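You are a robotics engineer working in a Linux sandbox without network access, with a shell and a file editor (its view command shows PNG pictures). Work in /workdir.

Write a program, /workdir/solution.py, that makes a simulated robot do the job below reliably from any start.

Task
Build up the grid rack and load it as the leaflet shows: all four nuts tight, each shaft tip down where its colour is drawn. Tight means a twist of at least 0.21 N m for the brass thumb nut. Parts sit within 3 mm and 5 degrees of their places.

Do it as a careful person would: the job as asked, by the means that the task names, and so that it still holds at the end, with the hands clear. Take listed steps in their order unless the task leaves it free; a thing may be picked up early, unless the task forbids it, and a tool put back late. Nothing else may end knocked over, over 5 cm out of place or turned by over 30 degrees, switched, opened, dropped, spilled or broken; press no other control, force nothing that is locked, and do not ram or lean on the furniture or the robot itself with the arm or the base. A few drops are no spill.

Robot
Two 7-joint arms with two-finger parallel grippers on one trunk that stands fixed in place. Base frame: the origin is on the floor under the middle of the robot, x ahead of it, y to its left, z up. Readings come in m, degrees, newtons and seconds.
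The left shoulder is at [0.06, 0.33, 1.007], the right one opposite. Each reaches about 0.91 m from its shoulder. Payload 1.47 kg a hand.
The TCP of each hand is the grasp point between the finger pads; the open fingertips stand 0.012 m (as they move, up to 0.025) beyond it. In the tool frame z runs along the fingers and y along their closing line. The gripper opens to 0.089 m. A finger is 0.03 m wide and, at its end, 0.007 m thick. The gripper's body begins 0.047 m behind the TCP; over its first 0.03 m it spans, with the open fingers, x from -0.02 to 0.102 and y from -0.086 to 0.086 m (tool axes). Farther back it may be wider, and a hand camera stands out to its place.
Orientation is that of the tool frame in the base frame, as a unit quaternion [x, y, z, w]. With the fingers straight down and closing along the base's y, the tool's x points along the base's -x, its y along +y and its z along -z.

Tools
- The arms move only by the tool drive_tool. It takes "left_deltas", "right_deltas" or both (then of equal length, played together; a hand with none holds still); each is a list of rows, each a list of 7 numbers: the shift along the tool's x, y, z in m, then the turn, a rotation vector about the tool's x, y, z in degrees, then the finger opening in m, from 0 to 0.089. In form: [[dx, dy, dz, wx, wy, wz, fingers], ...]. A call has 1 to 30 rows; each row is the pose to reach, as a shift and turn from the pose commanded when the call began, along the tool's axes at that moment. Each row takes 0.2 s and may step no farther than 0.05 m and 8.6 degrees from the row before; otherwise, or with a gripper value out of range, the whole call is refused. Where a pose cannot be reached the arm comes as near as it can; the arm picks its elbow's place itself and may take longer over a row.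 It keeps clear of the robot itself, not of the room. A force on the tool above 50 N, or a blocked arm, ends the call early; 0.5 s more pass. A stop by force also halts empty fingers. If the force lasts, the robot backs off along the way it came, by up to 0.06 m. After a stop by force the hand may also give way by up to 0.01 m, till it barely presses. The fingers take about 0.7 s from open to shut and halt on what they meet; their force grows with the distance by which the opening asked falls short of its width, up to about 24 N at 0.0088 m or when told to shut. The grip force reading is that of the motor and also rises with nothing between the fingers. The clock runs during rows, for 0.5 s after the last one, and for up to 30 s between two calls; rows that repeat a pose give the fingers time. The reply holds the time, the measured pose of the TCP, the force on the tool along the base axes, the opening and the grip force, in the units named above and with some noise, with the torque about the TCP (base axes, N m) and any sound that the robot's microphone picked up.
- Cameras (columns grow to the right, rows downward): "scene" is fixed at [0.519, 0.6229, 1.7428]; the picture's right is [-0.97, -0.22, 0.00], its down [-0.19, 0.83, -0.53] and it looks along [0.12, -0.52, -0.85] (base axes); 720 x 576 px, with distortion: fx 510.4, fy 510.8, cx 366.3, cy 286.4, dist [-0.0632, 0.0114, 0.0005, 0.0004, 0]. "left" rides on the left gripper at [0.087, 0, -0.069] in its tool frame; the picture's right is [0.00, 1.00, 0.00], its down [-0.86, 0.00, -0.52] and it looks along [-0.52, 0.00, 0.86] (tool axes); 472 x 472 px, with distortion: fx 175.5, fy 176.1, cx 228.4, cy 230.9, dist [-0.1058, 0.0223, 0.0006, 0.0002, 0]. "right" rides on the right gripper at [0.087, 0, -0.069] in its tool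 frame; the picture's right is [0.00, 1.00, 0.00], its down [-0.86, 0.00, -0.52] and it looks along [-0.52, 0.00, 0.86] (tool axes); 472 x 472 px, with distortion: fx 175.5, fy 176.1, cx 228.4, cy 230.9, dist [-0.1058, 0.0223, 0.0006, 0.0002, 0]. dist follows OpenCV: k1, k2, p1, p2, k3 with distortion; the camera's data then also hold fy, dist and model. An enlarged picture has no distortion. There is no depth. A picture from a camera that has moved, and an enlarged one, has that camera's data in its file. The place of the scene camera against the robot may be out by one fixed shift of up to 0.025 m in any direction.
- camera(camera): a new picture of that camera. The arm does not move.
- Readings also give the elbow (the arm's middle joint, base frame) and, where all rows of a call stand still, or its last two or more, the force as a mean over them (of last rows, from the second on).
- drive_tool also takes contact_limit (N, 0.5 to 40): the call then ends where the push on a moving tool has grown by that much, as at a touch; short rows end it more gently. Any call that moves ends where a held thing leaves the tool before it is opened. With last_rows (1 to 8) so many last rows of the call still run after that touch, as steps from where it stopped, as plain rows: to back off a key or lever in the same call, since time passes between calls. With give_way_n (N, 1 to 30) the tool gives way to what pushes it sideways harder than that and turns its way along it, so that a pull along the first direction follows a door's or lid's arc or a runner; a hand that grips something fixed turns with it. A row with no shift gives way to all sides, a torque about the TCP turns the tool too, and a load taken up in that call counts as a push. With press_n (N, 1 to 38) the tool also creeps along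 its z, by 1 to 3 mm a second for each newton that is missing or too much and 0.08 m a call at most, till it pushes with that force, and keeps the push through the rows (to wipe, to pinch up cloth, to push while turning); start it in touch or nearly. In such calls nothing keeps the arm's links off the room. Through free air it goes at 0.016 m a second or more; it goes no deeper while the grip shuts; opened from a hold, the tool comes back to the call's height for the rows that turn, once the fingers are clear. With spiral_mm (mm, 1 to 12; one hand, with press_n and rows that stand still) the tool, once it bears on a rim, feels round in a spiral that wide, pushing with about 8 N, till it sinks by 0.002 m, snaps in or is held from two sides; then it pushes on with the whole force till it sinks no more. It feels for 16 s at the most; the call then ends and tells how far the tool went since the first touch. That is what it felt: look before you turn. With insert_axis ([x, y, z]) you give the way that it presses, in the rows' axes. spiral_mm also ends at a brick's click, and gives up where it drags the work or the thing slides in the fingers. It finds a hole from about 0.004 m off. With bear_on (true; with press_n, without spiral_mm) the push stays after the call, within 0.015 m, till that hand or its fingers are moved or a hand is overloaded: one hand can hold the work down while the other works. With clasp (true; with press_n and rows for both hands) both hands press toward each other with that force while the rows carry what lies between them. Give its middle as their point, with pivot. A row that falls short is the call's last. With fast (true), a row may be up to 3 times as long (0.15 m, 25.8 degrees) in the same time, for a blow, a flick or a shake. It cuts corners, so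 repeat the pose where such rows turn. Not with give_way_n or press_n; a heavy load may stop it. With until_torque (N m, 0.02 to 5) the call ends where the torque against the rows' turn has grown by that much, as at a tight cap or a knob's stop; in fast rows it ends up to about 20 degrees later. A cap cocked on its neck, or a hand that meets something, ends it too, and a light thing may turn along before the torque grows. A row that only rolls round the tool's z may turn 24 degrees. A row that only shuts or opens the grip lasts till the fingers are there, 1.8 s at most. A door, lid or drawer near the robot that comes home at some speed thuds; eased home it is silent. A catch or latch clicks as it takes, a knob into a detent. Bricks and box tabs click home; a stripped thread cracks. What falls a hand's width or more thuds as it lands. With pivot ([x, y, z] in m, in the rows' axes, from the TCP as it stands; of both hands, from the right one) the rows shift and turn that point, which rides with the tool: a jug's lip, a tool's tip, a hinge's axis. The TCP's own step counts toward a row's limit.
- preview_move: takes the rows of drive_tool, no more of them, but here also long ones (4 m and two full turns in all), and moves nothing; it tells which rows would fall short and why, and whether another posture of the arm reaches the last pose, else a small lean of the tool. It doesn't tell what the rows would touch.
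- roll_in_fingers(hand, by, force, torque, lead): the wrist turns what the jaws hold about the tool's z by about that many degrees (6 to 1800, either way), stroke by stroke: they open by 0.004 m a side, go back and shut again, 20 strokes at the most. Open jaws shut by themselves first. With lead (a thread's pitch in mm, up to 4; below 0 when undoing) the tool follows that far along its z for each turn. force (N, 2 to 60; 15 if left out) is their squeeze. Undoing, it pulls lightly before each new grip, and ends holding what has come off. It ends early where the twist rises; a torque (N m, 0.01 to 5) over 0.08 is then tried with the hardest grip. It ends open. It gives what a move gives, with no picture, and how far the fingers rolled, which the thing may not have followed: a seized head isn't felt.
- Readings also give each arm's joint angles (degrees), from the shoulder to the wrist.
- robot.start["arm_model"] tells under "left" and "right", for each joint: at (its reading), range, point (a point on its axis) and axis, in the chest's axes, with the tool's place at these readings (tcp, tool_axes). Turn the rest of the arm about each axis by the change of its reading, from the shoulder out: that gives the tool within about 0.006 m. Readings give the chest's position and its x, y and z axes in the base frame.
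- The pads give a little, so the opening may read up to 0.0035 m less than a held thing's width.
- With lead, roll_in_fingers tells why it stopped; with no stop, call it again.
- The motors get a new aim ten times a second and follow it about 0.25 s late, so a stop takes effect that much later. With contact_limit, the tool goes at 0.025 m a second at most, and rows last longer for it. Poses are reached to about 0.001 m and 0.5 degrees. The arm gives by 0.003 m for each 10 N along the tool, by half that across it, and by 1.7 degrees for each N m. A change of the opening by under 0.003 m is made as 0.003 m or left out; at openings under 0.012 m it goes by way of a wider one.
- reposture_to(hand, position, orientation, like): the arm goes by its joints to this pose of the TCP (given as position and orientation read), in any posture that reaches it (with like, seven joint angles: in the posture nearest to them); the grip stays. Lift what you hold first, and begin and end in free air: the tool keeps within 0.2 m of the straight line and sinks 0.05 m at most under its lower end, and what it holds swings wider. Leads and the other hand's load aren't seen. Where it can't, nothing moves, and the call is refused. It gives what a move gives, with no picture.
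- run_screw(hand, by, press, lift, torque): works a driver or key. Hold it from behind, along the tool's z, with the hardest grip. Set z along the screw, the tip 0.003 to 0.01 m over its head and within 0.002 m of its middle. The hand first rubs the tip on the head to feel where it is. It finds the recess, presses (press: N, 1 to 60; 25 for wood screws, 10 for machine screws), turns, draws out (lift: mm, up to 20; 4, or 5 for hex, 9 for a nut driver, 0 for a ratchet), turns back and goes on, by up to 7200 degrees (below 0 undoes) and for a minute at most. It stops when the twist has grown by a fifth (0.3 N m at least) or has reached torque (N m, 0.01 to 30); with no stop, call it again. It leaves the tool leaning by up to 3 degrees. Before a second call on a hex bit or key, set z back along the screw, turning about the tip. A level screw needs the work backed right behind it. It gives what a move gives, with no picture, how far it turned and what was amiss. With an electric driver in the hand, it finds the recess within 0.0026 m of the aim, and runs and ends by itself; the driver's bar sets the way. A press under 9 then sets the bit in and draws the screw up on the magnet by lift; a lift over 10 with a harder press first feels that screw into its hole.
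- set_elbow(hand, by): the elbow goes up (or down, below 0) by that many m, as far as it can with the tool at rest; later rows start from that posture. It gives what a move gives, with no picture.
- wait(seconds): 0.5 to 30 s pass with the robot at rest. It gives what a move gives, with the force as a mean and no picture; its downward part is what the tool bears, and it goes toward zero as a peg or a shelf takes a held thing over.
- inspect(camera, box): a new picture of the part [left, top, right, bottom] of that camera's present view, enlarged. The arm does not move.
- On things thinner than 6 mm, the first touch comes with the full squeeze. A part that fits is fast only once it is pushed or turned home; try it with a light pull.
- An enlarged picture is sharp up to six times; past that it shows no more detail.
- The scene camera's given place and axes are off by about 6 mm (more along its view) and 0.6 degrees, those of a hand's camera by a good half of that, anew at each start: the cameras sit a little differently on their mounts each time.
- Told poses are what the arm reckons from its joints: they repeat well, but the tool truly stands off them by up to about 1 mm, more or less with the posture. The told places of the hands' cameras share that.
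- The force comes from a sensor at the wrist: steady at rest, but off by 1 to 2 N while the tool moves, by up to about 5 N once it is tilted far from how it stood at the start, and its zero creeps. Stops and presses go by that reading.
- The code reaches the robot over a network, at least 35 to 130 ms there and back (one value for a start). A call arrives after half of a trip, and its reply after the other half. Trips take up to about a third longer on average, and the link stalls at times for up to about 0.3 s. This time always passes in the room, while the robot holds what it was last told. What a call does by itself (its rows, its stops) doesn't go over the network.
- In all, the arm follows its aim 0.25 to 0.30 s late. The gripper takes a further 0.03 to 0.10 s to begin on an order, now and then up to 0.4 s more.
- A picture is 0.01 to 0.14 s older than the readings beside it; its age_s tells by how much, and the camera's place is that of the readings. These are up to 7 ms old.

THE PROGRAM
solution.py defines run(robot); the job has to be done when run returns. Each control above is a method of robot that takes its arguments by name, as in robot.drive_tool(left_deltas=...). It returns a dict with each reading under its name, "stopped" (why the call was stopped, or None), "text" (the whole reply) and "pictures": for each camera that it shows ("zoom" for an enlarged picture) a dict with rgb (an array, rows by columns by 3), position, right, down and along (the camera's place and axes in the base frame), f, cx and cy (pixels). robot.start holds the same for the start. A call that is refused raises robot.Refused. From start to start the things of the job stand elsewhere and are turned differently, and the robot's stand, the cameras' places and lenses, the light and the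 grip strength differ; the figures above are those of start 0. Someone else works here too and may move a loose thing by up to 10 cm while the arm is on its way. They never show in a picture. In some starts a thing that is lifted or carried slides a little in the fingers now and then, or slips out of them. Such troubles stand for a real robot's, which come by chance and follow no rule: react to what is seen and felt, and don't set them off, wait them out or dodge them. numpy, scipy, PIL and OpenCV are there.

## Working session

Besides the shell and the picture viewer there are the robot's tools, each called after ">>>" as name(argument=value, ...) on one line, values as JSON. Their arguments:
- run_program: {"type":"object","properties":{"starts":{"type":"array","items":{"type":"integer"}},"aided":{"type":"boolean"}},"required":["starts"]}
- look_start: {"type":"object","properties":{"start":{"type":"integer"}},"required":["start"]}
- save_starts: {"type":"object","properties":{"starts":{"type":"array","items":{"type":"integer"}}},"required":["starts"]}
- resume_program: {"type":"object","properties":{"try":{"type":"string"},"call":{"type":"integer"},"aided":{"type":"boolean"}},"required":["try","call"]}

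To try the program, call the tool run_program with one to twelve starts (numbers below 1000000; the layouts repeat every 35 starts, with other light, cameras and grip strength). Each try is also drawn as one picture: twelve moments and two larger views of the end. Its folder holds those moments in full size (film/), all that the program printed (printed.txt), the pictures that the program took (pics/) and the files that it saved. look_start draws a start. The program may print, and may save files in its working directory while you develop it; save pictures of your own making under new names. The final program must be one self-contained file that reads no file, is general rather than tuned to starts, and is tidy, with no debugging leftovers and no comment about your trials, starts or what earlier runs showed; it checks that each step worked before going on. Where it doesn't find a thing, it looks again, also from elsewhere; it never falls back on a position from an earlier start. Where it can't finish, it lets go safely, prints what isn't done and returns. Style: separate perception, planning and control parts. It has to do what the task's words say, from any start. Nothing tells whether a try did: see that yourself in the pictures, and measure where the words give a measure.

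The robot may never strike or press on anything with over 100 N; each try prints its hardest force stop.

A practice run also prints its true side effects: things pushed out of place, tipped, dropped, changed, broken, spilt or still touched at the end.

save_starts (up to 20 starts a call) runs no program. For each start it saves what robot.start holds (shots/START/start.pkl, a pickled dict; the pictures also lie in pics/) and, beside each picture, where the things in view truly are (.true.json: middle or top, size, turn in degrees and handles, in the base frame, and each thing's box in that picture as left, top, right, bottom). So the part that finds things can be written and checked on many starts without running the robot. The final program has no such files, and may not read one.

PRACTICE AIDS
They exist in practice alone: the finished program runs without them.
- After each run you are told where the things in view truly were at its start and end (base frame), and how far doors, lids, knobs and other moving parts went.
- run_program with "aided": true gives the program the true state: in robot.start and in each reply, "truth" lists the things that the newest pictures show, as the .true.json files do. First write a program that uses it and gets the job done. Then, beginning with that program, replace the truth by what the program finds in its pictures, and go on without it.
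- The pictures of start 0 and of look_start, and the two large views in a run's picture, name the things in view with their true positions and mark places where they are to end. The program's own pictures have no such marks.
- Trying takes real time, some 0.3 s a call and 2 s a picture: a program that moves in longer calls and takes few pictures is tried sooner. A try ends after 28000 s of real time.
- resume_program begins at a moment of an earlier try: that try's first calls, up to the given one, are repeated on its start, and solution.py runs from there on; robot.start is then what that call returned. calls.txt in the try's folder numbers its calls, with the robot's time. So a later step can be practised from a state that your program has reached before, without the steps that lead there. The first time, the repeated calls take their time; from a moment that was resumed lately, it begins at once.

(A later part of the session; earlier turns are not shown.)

```bash
cd /workdir; sed -n 1,450p src/c_plan.py
```

```text
# ---------------------------------------------------------------------------
# Planning
# ---------------------------------------------------------------------------
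def tool_axes(yaw, tilt):
    """The tool with its camera on top and its closing line level, leaning from
    straight down by tilt so that it points toward the heading yaw."""
    return rotation(UP, yaw) @ rotation([0, 1, 0], -tilt) @ np.diag([1.0, -1.0, -1.0])


def tool_at(point, yaw, tilt, in_tool=(0.0, 0.0, 0.0)):
    """The tool pose that brings a point of the tool frame to the given point."""
    axes = tool_axes(yaw, tilt)
    return Pose(np.asarray(point, float) - axes @ np.asarray(in_tool, float), axes)


def fingertip(opening):
    """How far the fingertips stand beyond the TCP; they swing on links."""
    return np.sqrt(0.055 ** 2 - (opening / 2 - 0.009) ** 2) - 0.030


def finger_spheres(opening):
    tip, half = fingertip(opening), opening / 2
    pads = [(x, half + 0.0035, tip - back, 0.004) for x in (-0.0115, 0.0, 0.0115) for back in (0.0035, 0.013, 0.024, 0.035)]
    backs = [(0.0, half + 0.007, tip - back, 0.008) for back in (0.02, 0.032)]
    return np.vstack([np.array(pads + backs) * [1, side, 1, 1] for side in (-1, 1)])


def hand_spheres(opening):
    """The hand without its fingers as rows of x, y, z and radius in the tool frame."""
    tip, half = fingertip(opening), opening / 2
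    middle = [(0.090, 0, -0.073, 0.022), (0.060, 0, -0.095, 0.014), (0.040, 0, -0.098, 0.014), (-0.046, 0, -0.094, 0.022), (-0.046, 0, -0.115, 0.022),
              (0, 0, -0.069, 0.023), (0, 0, -0.165, 0.042), (0, 0, -0.205, 0.044), (0, 0, -0.245, 0.046),
              (0, -0.044, -0.172, 0.011)]
    links = [(0, half + 0.011, tip - 0.047, 0.013), (0, half + 0.025, tip - 0.062, 0.013),
             (0, 0.0495 + 0.65 * half, -0.041 - 0.72 * half, 0.011)]
    housing = [(x, y, -0.058, 0.013) for x in (-0.011, 0.011) for y in (0.005, 0.015, 0.027, 0.04)]
    housing += [(0, 0.028, -0.082, 0.027), (0, 0.022, -0.104, 0.033), (0, 0.012, -0.130, 0.040)]
    return np.vstack([middle, *(np.array(links + housing) * [1, side, 1, 1] for side in (-1, 1))])


def pad_corners(opening, outward=FINGER_THICKNESS):
    return np.array([(x * FINGER_HALF_WIDTH, y * (opening / 2 + outward), fingertip(opening))
                     for x in (-1, 1) for y in (-1, 1)])


def part_spheres(part):
    """Spheres all over a part."""
    if part.kind == PLATE:
        return np.array([[*at(part.pose, x * PLATE_HALF[0], y * PLATE_HALF[1]), 0.012]
                         for x in np.linspace(-0.9, 0.9, 9) for y in np.linspace(-0.93, 0.93, 13)])
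    if part.kind == NUT:
        return np.array([[*point, NUT_HEIGHT / 2] for point in placed(part.pose, ring(0.0075, z=-0.0065, count=6))])
    return np.array([[*at(part.pose, 0, 0, -depth), radius] for top, bottom, radius in part.kind.stretches
                     for depth in np.linspace(top + 0.8 * radius, bottom - 0.8 * radius, int((bottom - top) / radius / 1.2))])


def skin(part):
    """Points all over a round part."""
    return np.vstack([placed(part.pose, ring(radius, z=-depth, count=12)) for top, bottom, radius in part.kind.stretches
                      for depth in np.linspace(top, bottom, int((bottom - top) / 0.012) + 2)])


# A box has three half sizes; a cylinder has a radius and half its length.
Solid = namedtuple("Solid", "frame half")


def slab(frame, half, bottom, top):
    return Solid(Pose(at(frame, 0, 0, (bottom + top) / 2), frame.R), np.array([*half, (top - bottom) / 2]))


def part_solids(part):
    if part.kind == PLATE:
        return [slab(part.pose, PLATE_HALF, -PLATE_THICKNESS, 0.0)]
    return [slab(part.pose, [radius], -bottom, -top) for top, bottom, radius in part.kind.stretches]


def depth_outside(points, solid):
    local = (points - solid.frame.p) @ solid.frame.R
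    if len(solid.half) == 2:
        local = np.stack([np.hypot(local[..., 0], local[..., 1]), local[..., 2]], -1)
    out = np.abs(local) - solid.half
    beyond = np.maximum(out, 0)
    return np.sqrt(np.einsum("...i,...i", beyond, beyond)) + np.minimum(out.max(-1), 0)


def clearance(centres, radii, solids, enough=0.06):
    """The least gap between spheres (the last axis but one) and the solids, where that is less than enough."""
    points = centres.reshape(-1, 3)
    radii = np.broadcast_to(radii, centres.shape[:-1]).ravel()
    gap = np.full(len(points), enough)
    lows, highs = points.T - radii - enough, points.T + radii + enough
    lowest, highest = lows.min(1, initial=np.inf), highs.max(1, initial=-np.inf)
    for solid in solids:
        extent = np.abs(solid.frame.R) @ solid.half[[0, -2, -1]]
        low, high = solid.frame.p - extent, solid.frame.p + extent
        if (low < highest).all() and (high > lowest).all():
            near = np.nonzero((lows[2] < high[2]) & (lows[1] < high[1]) & (highs[1] > low[1]))[0]
            near = near[(lows[0, near] < high[0]) & (highs[0, near] > low[0])]
            gap[near] = np.minimum(gap[near], depth_outside(points[near], solid) - radii[near])
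    return gap.reshape(centres.shape[:-1]).min(-1)


def gaps(many, spheres, solids, enough=0.06):
    """The clearance of spheres that ride on the tool, for each of many poses."""
    return clearance(many.p[:, None] + spheres[:, :3] @ many.R.transpose(0, 2, 1), spheres[:, 3], solids, enough)


# Spheres along the forearm: how far back from the wrist, how far aside, and the radius.
FOREARM = [(0.0, -0.035, 0.047), (0.0, 0.052, 0.046), (0.055, 0.055, 0.042), (0.11, 0.035, 0.044),
           (0.17, 0.005, 0.052), (0.24, 0.0, 0.056), (0.31, 0.0, 0.056)]


class ArmModel:
    """Kinematics of one arm; every method works on many postures at once."""

    def __init__(self, start, side):
        self.side, model = side, start["arm_model"][side]
        chest, axes = np.array(start["chest position"]), np.array(start["chest axes"])
        self.zero = np.array(model["at"])
        self.low, self.high = np.array(model["range"]).T
        self.points = chest + np.array(model["point"]) @ axes
        self.axes = np.array([unit(axis) for axis in model["axis"]]) @ axes
        self.tcp = chest + np.array(model["tcp"]) @ axes
        self.tool = Rotation.from_matrix((np.array(model["tool_axes"]) @ axes).T).as_matrix()
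        self.cross = np.array([np.cross(np.eye(3), axis) for axis in self.axes])
        self.shoulder = self.points[0]
        self.stretch = (np.linalg.norm(self.points[3] - self.shoulder)
                        + np.linalg.norm(self.points[4] - self.points[3]))
        self.handedness = np.sign(self.axes[4] @ (self.points[3] - self.points[4]))
        wrist = self.tool.T @ (self.tcp - self.points[4])
        self.wrist_back, self.wrist_aside = wrist[2], np.hypot(wrist[0], wrist[1])

    def bearing(self, point):
        return heading(point - self.shoulder)

    def spare_reach(self, pose):
        """How much farther the arm could stretch with the tool at this pose."""
        forward = pose.R[..., 2]
        back = pose.p - forward * self.wrist_back - self.shoulder
        ahead = (back * forward).sum(-1)
        aside = np.linalg.norm(np.cross(back, forward), axis=-1)
        return self.stretch - np.hypot(ahead, aside - self.wrist_aside)

    def forward(self, joints):
        """TCP, tool axes, and a point and an axis for each joint."""
        change = np.radians(joints - self.zero)[:, :, None, None]
        turns = np.eye(3) + np.sin(change) * self.cross + (1 - np.cos(change)) * (self.cross @ self.cross)
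        turn, shift = np.tile(np.eye(3), (len(joints), 1, 1)), np.zeros((len(joints), 3))
        points, axes = [], []
        for k in range(7):
            points.append(turn @ self.points[k] + shift)
            axes.append(turn @ self.axes[k])
            turn = turn @ turns[:, k]
            shift = points[-1] - turn @ self.points[k]
        return turn @ self.tcp + shift, turn @ self.tool, np.stack(points, 1), np.stack(axes, 1)

    @staticmethod
    def jacobian(tcp, points, axes):
        return np.concatenate([np.cross(axes, tcp[:, None] - points), 0.2 * axes], 2)

    def solve(self, pose, joints, rounds):
        """Least joint motion toward a pose, as the arm itself moves; also gives the miss."""
        for k in range(rounds + 1):
            tcp, tool, points, axes = self.forward(joints)
            turn = Rotation.from_matrix(pose.R @ tool.transpose(0, 2, 1)).as_rotvec()
            error = np.hstack([pose.p - tcp, 0.2 * turn])
            miss = np.linalg.norm(error, axis=1)
            if k == rounds or miss.max() < 2e-4:
                break
            jacobian = self.jacobian(tcp, points, axes)
            normal = jacobian.transpose(0, 2, 1) @ jacobian
            normal += (2e-5 + 0.1 * miss ** 2)[:, None, None] * np.eye(6)
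            step = np.degrees(jacobian @ np.linalg.solve(normal, error[:, :, None]))[:, :, 0]
            step /= np.maximum(1, np.abs(step).max(1, keepdims=True) / 15)
            joints = np.clip(joints + step, self.low + 3, self.high - 3)
        return joints, miss

    def seeds(self, point, count):
        """Postures with the elbow roughly on top from which to reach for a point."""
        swing = self.zero[0] + self.axes[0, 2] * wrapped(self.bearing(point) - heading(np.cross(self.axes[1], UP)))
        middle = np.array([wrapped(swing), 20, 0, 100, 0, 10, 0])
        spread = np.array([60, 40, 70, 40, 70, 70, 70])
        return np.vstack([middle, middle + spread * np.random.default_rng(0).uniform(-1, 1, (count - 1, 7))])

    def postures(self, pose):
        """Many postures that reach a pose."""
        joints, miss = self.solve(pose, self.seeds(pose.p, 65), 40)
        return joints[miss < 5e-4]

    def able(self, many, solids, tries=10):
        """Whether the arm gets to each of many nearby poses with its links clear of the solids."""
        done = np.zeros(len(many.p), bool)
        for seed in self.seeds(many.p[0], tries) if len(done) else []:
            left = np.nonzero(~done)[0]
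            joints, miss = self.solve(among(many, left), np.tile(seed, (len(left), 1)), 24)
            done[left] = (miss < 5e-4) & (clearance(*self.link_spheres(joints), solids, 0.02) > 0.012)
            if done.all():
                break
        return done

    def follow(self, joints, poses):
        """The postures along a way (poses by postures by 7) and the worst miss of each."""
        track, worst = [joints], np.zeros(len(joints))
        for pose in poses:
            joints, miss = self.solve(pose, joints, 4)
            track.append(joints)
            worst = np.maximum(worst, miss)
        return np.array(track), worst

    def agility(self, joints):
        """How freely the tool can move in its worst direction; zero where the arm is singular."""
        tcp, _, points, axes = self.forward(joints)
        return np.linalg.svd(self.jacobian(tcp, points, axes), compute_uv=False)[:, -1]

    def link_spheres(self, joints):
        """Centres and radii of spheres at the elbow, at the wrist, and along the links; the forearm curves aside."""
        tcp, tool, points, axes = self.forward(joints)
        elbow, wrist = points[:, 3], points[:, 4]
        back, aside = axes[:, 4] * self.handedness, axes[:, 5] * self.handedness
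        centres = [elbow, wrist, (elbow + self.shoulder) / 2, (wrist + tcp - tool[:, :, 2] * self.wrist_back) / 2]
        centres += [wrist + back * far + aside * off for far, off, _ in FOREARM]
        return np.stack(centres, 1), np.array([0.07, 0.052, 0.07, 0.05, *(radius for *_, radius in FOREARM)])

    def all_spheres(self, joints, hand):
        """The links' spheres together with spheres that ride on the tool."""
        tcp, tool, _, _ = self.forward(joints)
        centres, radii = self.link_spheres(joints)
        riding = tcp[:, None] + hand[:, :3] @ tool.transpose(0, 2, 1)
        return np.concatenate([centres, riding], 1), np.concatenate([radii, hand[:, 3]])

    def strain(self, joints, poses, solids):
        """How ill each posture suits the way through the poses; infinite if not at all."""
        way = along(poses, 0.025, 6.0)
        track, miss = self.follow(joints, way)
        margin = np.minimum(track - self.low, self.high - track)
        cost = (np.maximum(0, 45 - margin.min(0)) ** 2).sum(1) / 400
        cost += np.maximum(0, 45 - track[:, :, 3].min(0)) ** 2 / 200
        twist = np.abs(track[:, :, [2, 4]]).max(0)
        cost += ((twist / [60, 70]) ** 2 + (twist / 80) ** 4).sum(1)
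        agility = self.agility(track.reshape(-1, 7)).reshape(track.shape[:2]).min(0)
        cost += (np.maximum(0, 0.035 - agility) / 0.015) ** 2
        if way:
            steps = np.linalg.norm(np.diff(track, axis=0), axis=2)
            cost += steps.mean(0) / 10 + steps.max(0) ** 2 / 400
        centres, radii = self.link_spheres(track.reshape(-1, 7))
        gap = clearance(centres, radii, solids).reshape(track.shape[:2]).min(0)
        elbow = centres[:, 0].reshape(*track.shape[:2], 3) - self.shoulder
        wrist = centres[:, 1].reshape(*track.shape[:2], 3) - self.shoulder
        aside = np.cross(UP, wrist)
        swing = np.abs((elbow * aside).sum(2)) / np.linalg.norm(aside, axis=2)
        cost += (swing.max(0) / 0.16) ** 2 + np.maximum(0, 0.05 - gap) ** 2 / 0.0003
        cost += np.maximum(0, 0.03 - elbow[:, :, 2].min(0)) * 30
        return np.where((miss < 0.0015) & (gap > 0.008), cost, np.inf)

    def best_posture(self, poses, solids, now):
        """The posture in which to begin the way through the poses, and its strain."""
        joints = self.postures(poses[0])
        if not len(joints):
            return None, np.inf
        cost = self.strain(joints, poses, solids)
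        best = np.argmin(cost + np.abs(joints - now).max(1) / 150)
        return joints[best], cost[best]


class Bench:
    """Where the things are."""

    def __init__(self, rack):
        self.rack = rack
        self.fixtures = {}
        self.plate_stand = None
        self.loose, self.built, self.lost = [], [], []

    @property
    def table(self):
        return self.rack.p[2] - TABLE_DEPTH

    def at(self, x, y, z):
        return at(self.rack, x, y, z)

    def inward(self, points):
        """How far points lie from the table's front edge."""
        return (points - self.rack.p) @ self.rack.R[:, 0] - TABLE_FRONT

    def obstacles(self, but=None):
        """All that stands on the table, but for one part."""
        solids = [slab(self.rack, PLATE_HALF, -TABLE_DEPTH, 0), slab(self.rack, (0.075, 0.148), -TABLE_DEPTH, -0.01)]
        solids += [slab(upright(self.at(*corner, 0), 0), [STUD_RADIUS], 0, STUD_HEIGHT) for corner in CORNERS]
        solids.append(slab(self.rack, NEST_HALF, -TABLE_DEPTH, FLANGE_HEIGHT - TABLE_DEPTH))
        solids += [solid for fixture in self.fixtures.values() for solid in fixture]
        return solids + [solid for part in self.loose + self.built if part is not but for solid in part_solids(part)]

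    def solids(self, but=None):
        return [slab(self.rack, (1.0, 1.0), -0.2, -TABLE_DEPTH), *self.obstacles(but)]

    def without(self, part):
        bench = copy.copy(self)
        bench.loose = [other for other in self.loose if other is not part]
        return bench

    def finished(self):
        """The bench as it will be once the grid plate is on the rack."""
        bench = copy.copy(self)
        bench.loose = [part for part in self.loose if part.kind not in (SPACER, PLATE)]
        bench.fixtures = {**self.fixtures, "rack": [slab(self.rack, PLATE_HALF, 0, DECK_HEIGHT)]}
        return bench

    def enter(self, parts):
        """Takes newly seen parts for loose ones."""
        self.loose = apart(self.built + parts + self.loose)[len(self.built):]

    def lose(self, part):
        """Notes that a loose part has to be seen again before it counts as anywhere."""
        self.loose.remove(part)
        self.lost.append(part)

    def enter_holders(self):
        """Notes the pegs, the stand and the tray in which the parts are laid out."""
        solids = self.fixtures["holders"] = []

        def block(point, yaw, half, height):
            solids.append(slab(upright(np.append(point[:2], self.table), yaw), half, 0, height))

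        for part in self.loose:
            if part.kind == SPACER:
                block(part.middle, heading(self.rack.R[:, 0]), (0.018, 0.033), SPACER_STAND_HEIGHT)
                block(part.middle, 0, [STUD_RADIUS], 0.038)
            elif part.kind == PLATE:
                self.plate_stand = upright(part.pose.p, wrapped(heading(part.pose.R[:, 0]), 180))
                for y, half in ((-0.04, (0.08, 0.006)), (0.04, (0.08, 0.006)), (0.0, (0.006, 0.04))):
                    block(at(part.pose, 0, y), heading(part.pose.R[:, 0]), half, PLATE_STAND_HEIGHT)
            elif part.kind != NUT:
                for depth, half, height in ((0.004, 0.004, 0.028), (0.1665, 0.0065, 0.045), (0.087, 0.087, 0.003)):
                    block(at(part.pose, 0, 0, -depth), heading(part.pose.R[:, 2]), (half, 0.029), height)

    def explains(self, sighting, kind):
        """Whether the leaflet, or a known part that looks alike, lies on a line of sight."""
        alike = [part for part in self.loose + self.built
                 if part.kind == kind or (kind == SPACER and part.kind.colour in SHAFTS)]
        if clearance(sighting.line, 0.0, [solid for part in alike for solid in part_solids(part)]) < -0.001:
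            return True
        return clearance(sighting.line, 0.0, self.fixtures.get("leaflet", [])) < 0.0

    def hover(self, part):
        """How high a round part would hover over what it rests on; below zero if sunk into it. It may stand in a cell."""
        points = skin(part)
        over_cells = np.linalg.norm(placed(inverse(self.rack), points)[:, None, :2] - CELLS, axis=2).min(1) < CELL_RADIUS
        gap = clearance(points[:, None], 0.0, self.obstacles())[~over_cells].min(initial=np.inf)
        return min(gap, points[:, 2].min() - self.table)

    def likeliest(self, candidates):
        """Of pairs of a quality and a newly seen part, the best that is no known part and rests on something."""
        rated = []
        for quality, part in candidates:
            misfit = 0.0 if part.kind.colour in SHAFTS else abs(self.hover(part))
            if misfit < 0.009 and part in apart(self.built + self.loose + [part]):
                rated.append((quality - 20 * max(0.0, misfit - 0.002), part))
        return max(rated, key=lambda entry: entry[0], default=(0.0, None))

    def settled(self, part):
        """A round part that is seen about on the table, laid right onto it."""
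        if part.kind == NUT and abs(part.lean - 90) > 78:
            axis = UP * np.sign(part.pose.R[2, 2])
            part = Part(NUT, pointing(part.middle + axis * NUT_HEIGHT / 2, axis))
        sunk = self.table - skin(part)[:, 2].min()
        return Part(part.kind, shifted(part.pose, UP * sunk)) if sunk > (-0.005 if part.kind == NUT else 0.0) else part


def within_reach(model, pose):
    """A pose drawn toward the shoulder as far as the arm is too short."""
    for _ in range(20):
        if model.spare_reach(pose) < 0.012:
            pose = shifted(pose, -0.01 * level(model.bearing(pose.p)))
    return pose


def rising(model, pose, height, slant=UP):
    """A way from a pose up to a height, as straight as the arm's reach allows."""
    rises = np.linspace(0, height - pose.p[2], int(max(0.0, height - pose.p[2]) / 0.035 + 1.9))[1:]
    return [pose] + [within_reach(model, shifted(pose, slant * rise)) for rise in rises]


def squeeze(way, spheres, solids):
    """How much closer than it has to the tool comes to anything along a way."""
    gap = gaps(stacked([way[0], *along(way, 0.008, 3.0)]), spheres, solids)
    return max(0.0, min(0.006, gap[0] - 0.001, gap[-1] - 0.001) - gap.min())


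def escape(model, pose, spheres, bench):
    """The direction in which the tool best rises from a pose: straight up, or slanting where that is too tight."""
    best, least = UP, np.inf
    for slant in [UP] + [UP + level(yaw) * slope for slope in (0.15, 0.35, 0.7) for yaw in range(0, 360, 45)]:
        tight = squeeze(rising(model, pose, bench.table + 0.3, slant), spheres, bench.solids())
        if tight < least:
            best, least = slant, tight
        if not least:
            break
    return best


def viewpoint(model, target, swing, slant, distance, bench):
    """A free tool pose whose camera sees the target from about this far, slanting from straight down."""
    yaw = model.bearing(target) + swing
    lens = target + rotation(level(yaw - 90), slant) @ UP * distance
    for tilt in range(int(15 + slant), 66, 5):
        pose = tool_at(lens, yaw, tilt, CAMERA_IN_TOOL)
        if model.spare_reach(pose) > 0.03:
            break
    spheres = np.vstack([finger_spheres(FULL_OPENING), hand_spheres(FULL_OPENING)])
    poses = stacked([within_reach(model, shifted(pose, UP * rise)) for rise in np.arange(0, 0.25, 0.03)])
    return among(poses, np.minimum(gaps(poses, spheres, bench.solids()), 0.03).argmax())


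def clear_route(model, joints, start, goal, spheres, bench):
    """The lowest way from start to goal that keeps the arm and its load well clear."""
    solids = bench.solids()
    ends = stacked([start, goal])
    narrow = gaps(ends, spheres, solids) - 0.002
    slants = [escape(model, pose, spheres, bench) for pose in (start, goal)]
    for height in np.arange(min(ends.p[:, 2]), bench.table + 0.45, 0.03):
        up, down = rising(model, start, height, slants[0]), rising(model, goal, height, slants[1])[::-1]
        across = stacked(between(up[-1], down[0], 0.01, 3.0))
        away = np.linalg.norm(across.p[:, None] - ends.p, axis=2)
        if (gaps(across, spheres, solids) >= np.minimum(0.02, (narrow + away / 5).min(1))).all():
            track, _ = model.follow(joints[None], along(up + down, 0.04, 8.0))
            links = clearance(*model.link_spheres(track[:, 0]), solids)
            if links.min() > min(0.015, links[0] - 0.005, links[-1] - 0.005):
                break
    return up + down


ROUTE_STEP = 0.015
ROUTE_MARGIN = 0.012


def lowest_heights(spots, axes, spheres, bench):
    """How far down the tool can come over each spot on the table."""
    solids = bench.solids()
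    heights, steps = np.full(len(spots), bench.table + 0.45), np.full(len(spots), 0.02)
    going = np.arange(len(spots))
    while len(going):
        trial = heights[going] - steps[going]
        spare = gaps(Pose(np.column_stack([spots[going], trial]), axes[going]), spheres, solids) - ROUTE_MARGIN
        going = going[spare > -0.002]
        heights[going], steps[going] = trial[spare > -0.002], np.maximum(spare[spare > -0.002], 0.005)
    return heights


def low_route(model, start, goal, spheres, bench):
    """The way for an upright load that keeps it low over the table and far from the table's edge."""
```

```bash
cd /workdir; sed -n 450,870p src/c_plan.py
```

```text
    """The way for an upright load that keeps it low over the table and far from the table's edge."""
    ends = np.array([start.p[:2], goal.p[:2]])
    lines = [np.arange(low, high, ROUTE_STEP) for low, high in zip(ends.min(0) - (0.04, 0.1), ends.max(0) + (0.12, 0.1))]
    spots = np.vstack([ends, np.stack(np.meshgrid(*lines), -1).reshape(-1, 2)])
    away = np.linalg.norm(spots[:, None] - ends, axis=2)
    turn = Rotation.from_matrix(start.R.T @ goal.R).as_rotvec()
    axes = start.R @ Rotation.from_rotvec(np.outer(away[:, 0] / (away.sum(1) + 1e-9), turn)).as_matrix()
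    heights = lowest_heights(spots, axes, spheres, bench)
    heights[:2] = np.maximum(heights[:2], (start.p[2], goal.p[2]))
    poses = Pose(np.column_stack([spots, heights]), axes)
    risk = (0.02 + heights - heights.min()) * (1 + 8 * np.exp(-bench.inward(poses.p) / 0.06))
    risk[model.spare_reach(poses) < 0.012] *= 100
    a, b = cKDTree(spots).query_pairs(1.5 * ROUTE_STEP, output_type="ndarray").T
    lengths = np.linalg.norm(spots[a] - spots[b], axis=1) + np.abs(heights[a] - heights[b]) + 1e-6
    _, onward = dijkstra(csr_matrix((lengths * (risk[a] + risk[b]), (a, b)), (len(spots),) * 2),
                         directed=False, indices=1, return_predecessors=True)
    path = [0]
    while path[-1] != 1:
        path.append(onward[path[-1]])
    raised = maximum_filter1d(heights[path], 3)
    return [start, *(Pose(np.append(spots[k], height), axes[k]) for k, height in zip(path, raised)), goal]


def withdrawn(pose, distance):
    """A pose, or many, drawn back along the fingers."""
    return Pose(pose.p - pose.R[..., 2] * distance, pose.R)


def standing(held, point, yaw):
    """The tool pose, heading yaw, that stands a held part upright with its top at a point."""
    axes = rotation(UP, yaw - 90 - heading(held.R[1])) @ held.R.T
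    return Pose(point - axes @ held.p, axes)


def stud_stations(model, held, stud, length, depth):
    """Tool poses for a held part of this length: beside a stud's top, over it, and lowered by depth.

    The hand faces the stud aslant where the arm's joints would else line up."""
    def over(yaw):
        return standing(held, stud + UP * (length + 0.005), yaw)

    def agility(yaw):
        joints = model.postures(over(yaw))
        usual = joints[(np.abs(joints[:, 2]) < 45) & (np.abs(joints[:, 4]) < 130)]
        return min(model.agility(usual).min(), 0.018) if len(usual) and model.spare_reach(over(yaw)) > 0.02 else 0.0

    yaw = max(model.bearing(stud) + np.array([0, 35 * np.sign(model.shoulder[1])]), key=agility)
    return [shifted(over(yaw), UP * 0.012 - level(yaw) * 0.03), over(yaw), shifted(over(yaw), -UP * depth)]


def facing(tool):
    """The heading of a tool whose closing line is level."""
    return heading(tool.R[:, 1]) + 90


def room(model, many, opening, bench):
    """How freely the hand stands at each of many poses; its pads may come close to the table."""
    fingers = gaps(many, finger_spheres(opening), bench.obstacles(), 0.015)
    body = gaps(many, hand_spheres(opening), bench.solids(), 0.015)
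    return np.minimum(np.minimum(fingers, body), model.spare_reach(many) - 0.002)


def ease(model, many):
    """How readily the arm swings to each of many poses and turns the closing line there, up to zero."""
    natural = np.cross(many.p - model.shoulder, UP)
    natural /= np.linalg.norm(natural, axis=1, keepdims=True)
    turn = np.arccos(np.clip((many.R[:, :, 1] * natural).sum(1), -1, 1))
    return -np.degrees(turn + np.abs(np.arcsin(natural[:, 0]))) / 25


# Ways to hold a round part: tool poses in its frame with their merits, its width and the opening to come with.
Holds = namedtuple("Holds", "poses merits width opening")
# A way to take a part; held is the part's frame in the tool's.
Grip = namedtuple("Grip", "side pose approach held width opening space merit")
# A way to shift a part with a fingertip, which is hooked into a nut's bore or else pushes from the side.
Drag = namedtuple("Drag", "side pose opening shift hooked merit")
LEAST_SPACE = 0.0025
ROLLS = np.array([rotation(UP, roll) for roll in range(0, 360, 10)])


def holds(kind, width, opening, rows):
    """Holds from rows of a depth on the part's axis, the tool's tilt to it, the tool's point there and a merit."""
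    poses = stacked([tool_at(-UP * depth, 0, tilt, point) for depth, tilt, point, _ in rows])
    free = gaps(poses, hand_spheres(width), part_solids(Part(kind, upright([0, 0, 0], 0)))) > 0.002
    return Holds(among(poses, free), np.array([row[3] for row in rows])[free], width, opening)


NUT_OPENING = 0.037
NUT_PAD_HEIGHT = 0.003


def nut_pads(tilt):
    """The point of the tool frame that stands on a nut's axis, level with the pads' lowest corner."""
    inward = FINGER_HALF_WIDTH * np.clip(1 - abs(tilt) / 35, 0.1, 1)
    slope = np.radians(abs(tilt))
    return np.array([np.sign(tilt) * (inward * np.cos(slope) - FINGER_HALF_WIDTH), 0.0,
                     inward * np.sin(slope) + fingertip(2 * NUT_RADIUS)])


SPACER_OPENING = 0.045
HEAD_OPENING = 0.056
PAD_ENDS = [(x, 0.0, 0.0185) for x in (-0.008, 0.0, 0.008)]
# At this tilt the hand's camera looks straight down a spacer's bore.
SPACER_HOLDS = holds(SPACER, 2 * SPACER_RADIUS, SPACER_OPENING, [(0.014, 51.6, (0, 0, 0), 0.0)])
NUT_HOLDS = holds(NUT, 2 * NUT_RADIUS, NUT_OPENING,
                  [(NUT_HEIGHT - NUT_PAD_HEIGHT, tilt, nut_pads(tilt), -abs(tilt - 45) / 12) for tilt in range(10, 66, 5)])
HEAD_HOLDS = holds(SHAFTS["red"], 2 * HEAD_RADIUS, HEAD_OPENING, [(0.014, tilt, (0, 0, 0), -tilt / 5) for tilt in (50, 55, 60)])
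BODY_HOLDS = holds(SHAFTS["red"], 2 * BODY_RADIUS, 0.048,
                   [(0.074, tilt, (0, 0, z), (90 - tilt) / 6 - z * 200) for tilt in range(90, 125, 5) for z in (-0.002, 0.006, 0.013)])
ANY_SPACER_HOLDS = holds(SPACER, 2 * SPACER_RADIUS, 0.036,
                         [(depth, tilt, point, -depth * 30) for depth in (0.016, 0.035, 0.053)
                          for tilt in (-90, -75, -60, -45, 45, 60, 70, 80, 90, 105) for point in PAD_ENDS])
ANY_NUT_HOLDS = holds(NUT, 2 * NUT_RADIUS, NUT_OPENING,
                      [(NUT_DISC / 2, tilt, point, -abs(point[0]) * 50) for tilt in range(-180, 180, 10) for point in PAD_ENDS])
UPTURNED_NUT_HOLDS = holds(NUT, 2 * NUT_RADIUS, NUT_OPENING, [(0.002, 180 + tilt, nut_pads(tilt), 0.0) for tilt in range(-30, 76, 5)])
SHAFT_TILTS = (-90, -75, -60, -45, -35, 90, 105, 120, 135)
ANY_BODY_HOLDS = holds(SHAFTS["red"], 2 * BODY_RADIUS, 0.042,
                       [(depth, tilt, (0, 0, z), -z * 250 - (depth - 0.074) * 200) for depth in (0.074, 0.087, 0.098)
                        for tilt in SHAFT_TILTS for z in (0.006, 0.013, 0.018)])
ANY_HEAD_HOLDS = holds(SHAFTS["red"], 2 * HEAD_RADIUS, 0.054,
                       [(0.022, tilt, (0, 0, z), -8 - z * 250) for tilt in (*SHAFT_TILTS, 45, 60, 75) for z in (0.006, 0.015)])


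def grips(model, part, choice, bench, each=5):
    """Ways for one arm to take a round part by these holds, a few of each, best first."""
    bench = bench.without(part)
    hold = np.tile(np.arange(len(choice.merits)), len(ROLLS))
    poses = compose(part.pose, Pose((choice.poses.p @ ROLLS.transpose(0, 2, 1)).reshape(-1, 3),
                                    (ROLLS[:, None] @ choice.poses.R).reshape(-1, 3, 3)))
    merit = choice.merits[hold] + ease(model, poses)
    lowest = poses.p[:, 2] + (poses.R[:, 2] @ pad_corners(choice.opening).T).min(1)
    able = np.nonzero((lowest > bench.table + 0.0015) & (poses.R[:, 2, 2] < 0.1) & (np.abs(poses.R[:, 2, 1]) < 0.7))[0]
    able = able[np.argsort(-np.minimum(room(model, among(poses, able), choice.opening, bench), 0.012) * 1000 - merit[able])]
    able = np.array([k for index in np.unique(hold[able]) for k in able[hold[able] == index][:each]], int)
    poses, merit = among(poses, able), merit[able]
    upward = UP - poses.R[:, :, 1] * poses.R[:, 2:, 1]
    found = []
    for back, rise in ((0.0, 0.045), (0.04, 0.025)):
        shift = upward * rise - poses.R[:, :, 2] * back
        space = np.min([room(model, shifted(poses, shift * share), choice.opening, bench) for share in (0, 0.3, 0.6, 1)], axis=0)
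        for k in range(len(able)):
            pose = among(poses, k)
            found.append(Grip(model.side, pose, shifted(pose, shift[k]), compose(inverse(pose), part.pose), choice.width,
                              choice.opening, space[k], min(space[k], 0.012) * 1000 + merit[k] - back * 10))
    return sorted(found, key=lambda grip: -grip.merit)


def free_grips(models, part, choice, bench):
    """The grips of these arms that have room, best first."""
    found = [grip for model in models for grip in grips(model, part, choice, bench) if grip.space > LEAST_SPACE]
    return sorted(found, key=lambda grip: -grip.merit)


def any_holds(part):
    """All the holds by which a round part may be moved, each with the part as seen from the end that they count from."""
    if part.kind == NUT:
        return [(part, NUT_HOLDS if part.lean < 15 else ANY_NUT_HOLDS if part.lean < 165 else UPTURNED_NUT_HOLDS)]
    if part.kind == SPACER:
        return [(part, ANY_SPACER_HOLDS), (part.reversed(), ANY_SPACER_HOLDS)]
    return [(part, ANY_BODY_HOLDS), (part, ANY_HEAD_HOLDS)]


def grip_space(models, part, bench):
    """How much room the roomiest grip on a round part leaves."""
    best = -1.0
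    for (end, choice), model in itertools.product(any_holds(part), models):
        options = [grip for grip in grips(model, end, choice, bench.without(part), 3) if grip.space > max(best, 0.0)][:24]
        able = model.able(stacked([grip.pose for grip in options]), bench.solids(part))
        best = max([best, *(grip.space for grip, good in zip(options, able) if good)])
    return best


def rests(part):
    """Leans at which a part may be set down to advantage, with their merits."""
    if part.kind == NUT:
        return [(lean, -abs(lean) / 8) for lean in range(-100, 101, 10) if abs(lean) <= max(0, part.lean - 40)]
    return [(0, 0.0), (-90, -12.0), (90, -12.0)] if part.kind == SPACER else [(-90, 0.0), (90, 0.0)]


def set_down(model, part, held, opening, bench):
    """The best tool pose at which to set a held part down in front of the rack, and its merit."""
    bench = bench.without(part)
    bench.fixtures = bench.finished().fixtures if part.kind == NUT else bench.fixtures
    tilt = np.degrees(np.arctan2(held.R[0, 2], -held.R[2, 2]))
    riding = Part(part.kind, held)
    spots = np.array([bench.at(-0.145, y, -TABLE_DEPTH) for y in np.linspace(-0.16, 0.16, 11)])
    best = None, -np.inf
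    for lean, merit in rests(part):
        if not -30 <= wrapped(tilt + lean) <= 90:
            continue
        swings = range(-90, 91, 30) if abs(lean) < 90 or part.kind == NUT else (-90, 90)
        axes = np.array([tool_axes(heading(bench.rack.R[:, 0]) + swing, tilt + lean) for swing in swings])
        rest, pads = ((axes[0, 2] @ points.T).min() for points in (skin(riding), pad_corners(opening)))
        for hover in max(0.0, rest - pads + 0.0015) + np.array([0.0, 0.004]):
            places = spots[:, None] - axes @ riding.middle * [1, 1, 0] + UP * (hover - rest)
            poses = Pose(places.reshape(-1, 3), np.tile(axes, (len(spots), 1, 1)))
            space = np.minimum(room(model, poses, opening, bench), gaps(poses, part_spheres(riding), bench.obstacles()) - 0.015)
            merits = merit + np.minimum(space, 0.012) * 1000 + ease(model, poses) - hover * 500
            merits -= np.linalg.norm(poses.p - part.middle, axis=1) * 5 + np.where(space > LEAST_SPACE, 0, np.inf)
            if merits.max() > best[1]:
                best = among(poses, merits.argmax()), merits.max()
    return best


def transfers(models, part, bench):
    """Pairs of a grip on a part and a pose at which to set it down where it is better to take, best first."""
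    found, bench = [], bench.without(part)
    for (end, choice), model in itertools.product(any_holds(part), models):
        downs = {}
        for grip in free_grips([model], end, choice, bench)[:100]:
            hold = tuple(np.round([*grip.held.p, *grip.held.R[:, 2]], 4))
            down, merit = downs[hold] = downs.get(hold) or set_down(model, end, grip.held, grip.opening, bench)
            if down is not None:
                found.append((grip.merit + merit, grip, down))
    return [(grip, down) for _, grip, down in sorted(found, key=lambda entry: -entry[0])]


DRAG_AXES = np.array([tool_axes(swing, tilt) @ rotation(UP, roll) for swing in range(-80, 81, 10)
                      for tilt in range(20, 66, 5) for roll in range(-90, 91, 10)])
DRAG_STEP = 0.01
DRAG_SPACE = 0.0015


def roomy_places(models, part, bench):
    """The nearest few level shifts after which a part could be taken with ease."""
    shifts = [level(yaw) * length for length in (0.025, 0.05, 0.08, 0.11, 0.15, 0.2) for yaw in range(0, 360, 30)]
    found = []
    for shift in shifts:
        moved = Part(part.kind, shifted(part.pose, shift))
        if (clearance(skin(moved), 0.0, bench.obstacles()) > 0.004 and bench.inward(moved.middle) > 0.04
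                and grip_space(models, moved, bench) > 0.007):
            found.append(shift)
        if len(found) == 3:
            break
    return np.reshape(found, (-1, 3))


def tip_poses(model, point, opening, bench):
    """The roomiest tool poses that bring the lowest corner of the fingertips to a point."""
    axes = rotation(UP, model.bearing(point)) @ DRAG_AXES
    corners = np.vstack([pad_corners(opening, 0.001), pad_corners(opening, 0.006)]) @ axes.transpose(0, 2, 1)
    weights = np.exp((corners[:, :, 2:].min(1, keepdims=True) - corners[:, :, 2:]) / 0.001)
    poses = Pose(point - (corners * weights).sum(1) / weights.sum(1), axes)
    poses = among(poses, model.spare_reach(poses) > -0.01)
    space = room(model, poses, opening, bench)
    poses = among(poses, [k for k in np.argsort(-space, kind="stable")[:400] if space[k] > -0.008])
    return among(poses, np.nonzero(model.able(poses, bench.solids()))[0][:150])


def bite(many, way):
    """How steeply the fingertips' lowest corner stands against a bore's rim when it is drawn along a level way."""
    edges = many.R[:, :, [0, 2]] * np.sign(many.R[:, 2:, [0, 2]])
    return (edges[:, 2] / np.maximum(way @ edges, 0.5)).min(1)


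def sweeps(model, starts, opening, way, length, bench):
    """For each step along a level way, the poses from which the hand has room to go that far, and that room."""
    space = room(model, shifted(starts, UP * 0.03), opening, bench)
    for far in np.arange(0, length + 1e-6, DRAG_STEP):
        space = np.minimum(space, room(model, shifted(starts, way * far), opening, bench))
        starts, space = among(starts, space > DRAG_SPACE), space[space > DRAG_SPACE]
        if not len(space):
            return
        yield far, starts, space


def behind(touches, opening, part, way):
    """The poses moved from over a part's middle to its side, from where they push it along a level way."""
    line = part.middle - np.outer(np.arange(0, 0.12, 0.001), way)
    start = line[(clearance(line[:, None], 0.0, part_solids(part)) > 0.008).argmax()]
    poses = shifted(touches, start - part.middle - UP * 0.005)
    space = [gaps(shifted(poses, UP * rise), finger_spheres(opening), part_solids(part)) for rise in (0.0, 0.01, 0.02)]
    return among(poses, np.min(space, axis=0) > 0.001)


def drag_gains(models, part, bench):
    """For each level way, what is gained by shifting a part no, one, two and more steps along it; the best way first."""
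    goals, points = roomy_places(models, part, bench), skin(part)
    ways = []
    for way in map(level, range(0, 360, 15)) if len(goals) else []:
        shifts = np.outer(np.arange(0, 0.12, DRAG_STEP), way)
        space = clearance(points + shifts[:, None], 0.0, bench.obstacles())
        free = (space > min(0.002, space[0] - 0.001)) & (bench.inward(part.middle + shifts) > min(0.04, bench.inward(part.middle) - 0.001))
        worth = 0.5 * np.minimum(space, 0.03) - np.linalg.norm(goals - shifts[:, None], axis=2).min(1)
        gains = (worth - worth[0])[np.logical_and.accumulate(free)]
        if len(gains) > 2:
            ways.append((way, gains))
    return sorted(ways, key=lambda entry: -entry[1][2:].max())


def drags(models, part, bench):
    """Ways to shift a part with a fingertip toward more room, best first."""
    bench = bench.without(part)
    touches = [(model, opening, tip_poses(model, part.middle + UP * 0.005, opening, bench))
               for model, opening in itertools.product(models, (0.012, 0.045, 0.085))]
    found = []
    for way, gains in drag_gains(models, part, bench):
        if sum(drag.merit > gains[2:].max() + 0.02 for drag in found) > 30:
            break
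        for (model, opening, poses), hooked in itertools.product(touches, {False, part.kind == NUT and abs(part.lean - 90) > 75}):
            starts = among(poses, bite(poses, way) > 0.5) if hooked else behind(poses, opening, part, way)
            length = min((len(gains) - 1) * DRAG_STEP, 0.12 if hooked else 0.04)
            for far, able, space in sweeps(model, starts, opening, way, length, bench) if len(starts.p) else []:
                steps = round(far / DRAG_STEP)
                merits = np.minimum(space, 0.006) * 3 + (np.minimum(bite(able, way), 1.0) * 0.02 if hooked else 0.01)
                merits += gains[steps] if hooked else gains[max(0, steps - 1):steps + 1].mean()
                found += [Drag(model.side, among(able, k), opening, way * far, hooked, merits[k])
                          for k in np.argsort(-merits)[:6:3] if steps > 1]
    return sorted(found, key=lambda drag: -drag.merit)


def turning_axes(model, foot, bench):
    """Heading, tilt and half stroke with which an arm best turns a nut with its pads at this point; or None."""
    yaw = model.bearing(foot)
    for half, tilt in ((65, 0), (55, 10), (50, 20), (45, 30), (35, 30), (35, 40), (30, 48)):
        stroke = [tool_at(foot, yaw + swing, tilt, nut_pads(tilt)) for swing in np.linspace(-half, half, 7)]
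        way = [shifted(stroke[3], UP * 0.03), *stroke]
        if (model.spare_reach(stacked(way)).min() > 0.015
                and gaps(stacked(way), hand_spheres(NUT_OPENING), bench.solids()).min() > 0.005
                and model.best_posture(way, bench.solids(), model.zero)[1] < 30):
            return yaw, tilt, half
    return None


PLATE_OPENING = 0.0756
PLATE_WIDTH = 0.050


def plate_hold(lean, tilt, depth):
    """The tool's pose in the plate's frame, with one finger this deep in each of the middle holes."""
    axes = rotation([0, 1, 0], -lean) @ tool_axes(-90, tilt)
    return Pose(axes[:, 2] * (-depth - (pad_corners(PLATE_WIDTH) @ axes[2]).min()) / axes[2, 2], axes)


def plate_over_studs(rack, pitch):
    return Pose(at(rack, 0, 0, STUD_HEIGHT + 0.008 + pitch * 0.0013), rack.R @ rotation([0, 1, 0], -pitch))


def plate_grip(model, plate, hold, bench):
    """The grip on the grid plate by a hold, with the room that it leaves under the holes."""
    frame = plate.pose if plate.pose.R[:, 0] @ level(45) > 0 else Pose(plate.pose.p, plate.pose.R @ rotation(UP, 180))
    pose = compose(frame, hold)
    way = stacked([pose, withdrawn(pose, 0.04)])
    space = min(room(model, way, opening, bench.without(plate)).min() for opening in (PLATE_OPENING, PLATE_WIDTH))
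    if (placed(pose, pad_corners(PLATE_WIDTH))[:, 2] < bench.table - 0.001).any():
        space = -1.0
    return Grip(model.side, pose, among(way, 1), inverse(hold), PLATE_WIDTH, PLATE_OPENING, space, 0.0)


def fitting_grip(model, plate, bench):
    """The deep grip on the grid plate that leans forward as far as it takes to get over the studs; or None."""
    for depth in (0.023, 0.019):
        options = [plate_hold(lean, 15 - lean / 2, depth) for lean in range(21)]
        hold = next((hold for lean, hold in enumerate(options) if model.spare_reach(
            compose(plate_over_studs(bench.rack, np.clip(lean - 5, 0, 4)), hold)) > 0.008), options[-1])
        grip = plate_grip(model, plate, hold, bench)
        if grip.space > LEAST_SPACE:
            return grip
    return None


def shifting_grips(model, plate, bench):
    """Any grips with which to bring the grid plate back onto its stand, those by the middle holes first."""
    options = itertools.product(sorted({y for _, y in CELLS}, key=abs), (0.016, 0.011, 0.007, 0.003), (0, 7, 14), (0, 15, -15, 30, -30))
    found = [plate_grip(model, plate, shifted(plate_hold(lean, tilt, depth + 0.001 * lean), [0, y, 0]), bench)
             for y, depth, lean, tilt in options if depth > 0.0005 * abs(tilt)]
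    return [grip for grip in found if grip.space > 0.001]


def plate_pitch(model, held, rack):
    """How far the held grid plate has to be pitched for the arm to get it over the studs."""
    return next((pitch for pitch in range(4) if model.spare_reach(compose(plate_over_studs(rack, pitch), inverse(held))) > 0.008), 4)


def head_hold(model, seat):
    """A shaft's frame in the tool's, for the steepest hold on its head with which the arm gets it over a seat."""
    options = [inverse(among(HEAD_HOLDS.poses, k)) for k in range(len(HEAD_HOLDS.merits))]
    return next((held for held in options
                 if model.spare_reach(standing(held, seat + UP * 0.16, model.bearing(seat))) > 0.02), options[-1])


def side_post(model, bench):
    """The tool pose from which an arm's camera sees the side of a part that hangs over the rack."""
    aside = np.sign(model.shoulder[1])
    return tool_at(bench.at(-0.07, aside * 0.3, 0.17), heading(bench.rack.R[:, 0]) - aside * 70, 80)


HANDOVER_ANGLE = 125


def handover(giver, taker, held, wanted, bench):
    """The giver's pose at which a shaft changes hands: low, and far from the table's edge.

    held and wanted are the shaft's frame in the giver's and in the taker's tool frame."""
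    solids = bench.solids()
    spheres = np.vstack([hand_spheres(0.06), part_spheres(Part(SHAFTS["red"], held))])
    for height, x, y, yaw in itertools.product(np.arange(0.225, 0.4, 0.02), (0.0, -0.04, -0.08, -0.12), (-0.2, -0.1, 0.0), (75, 90)):
        cap = bench.at(x, y, height)
        given, taken = standing(held, cap, yaw), standing(wanted, cap, yaw - HANDOVER_ANGLE)
        if giver.spare_reach(given) > 0.02 and taker.spare_reach(shifted(taken, UP * 0.08)) > 0.015:
            way = [given, withdrawn(given, 0.12)]
            if gaps(stacked(way), spheres, solids).min() > 0.015 and giver.best_posture(way, solids, giver.zero)[1] < 15:
                return given
    raise Failure("there is no room to pass a shaft from hand to hand")


def search_pattern(yaw, step, rings):
    """Level shifts by which to feel for a hole: rings round the aim, each beginning along the heading yaw."""
    shifts = [np.zeros(3)]
    for k in range(1, rings + 1):
        shifts += [level(yaw + turn) * step * k for turn in sorted(np.arange(0, 360, 60 / k), key=lambda turn: abs(wrapped(turn, 180)))]
    return shifts
```

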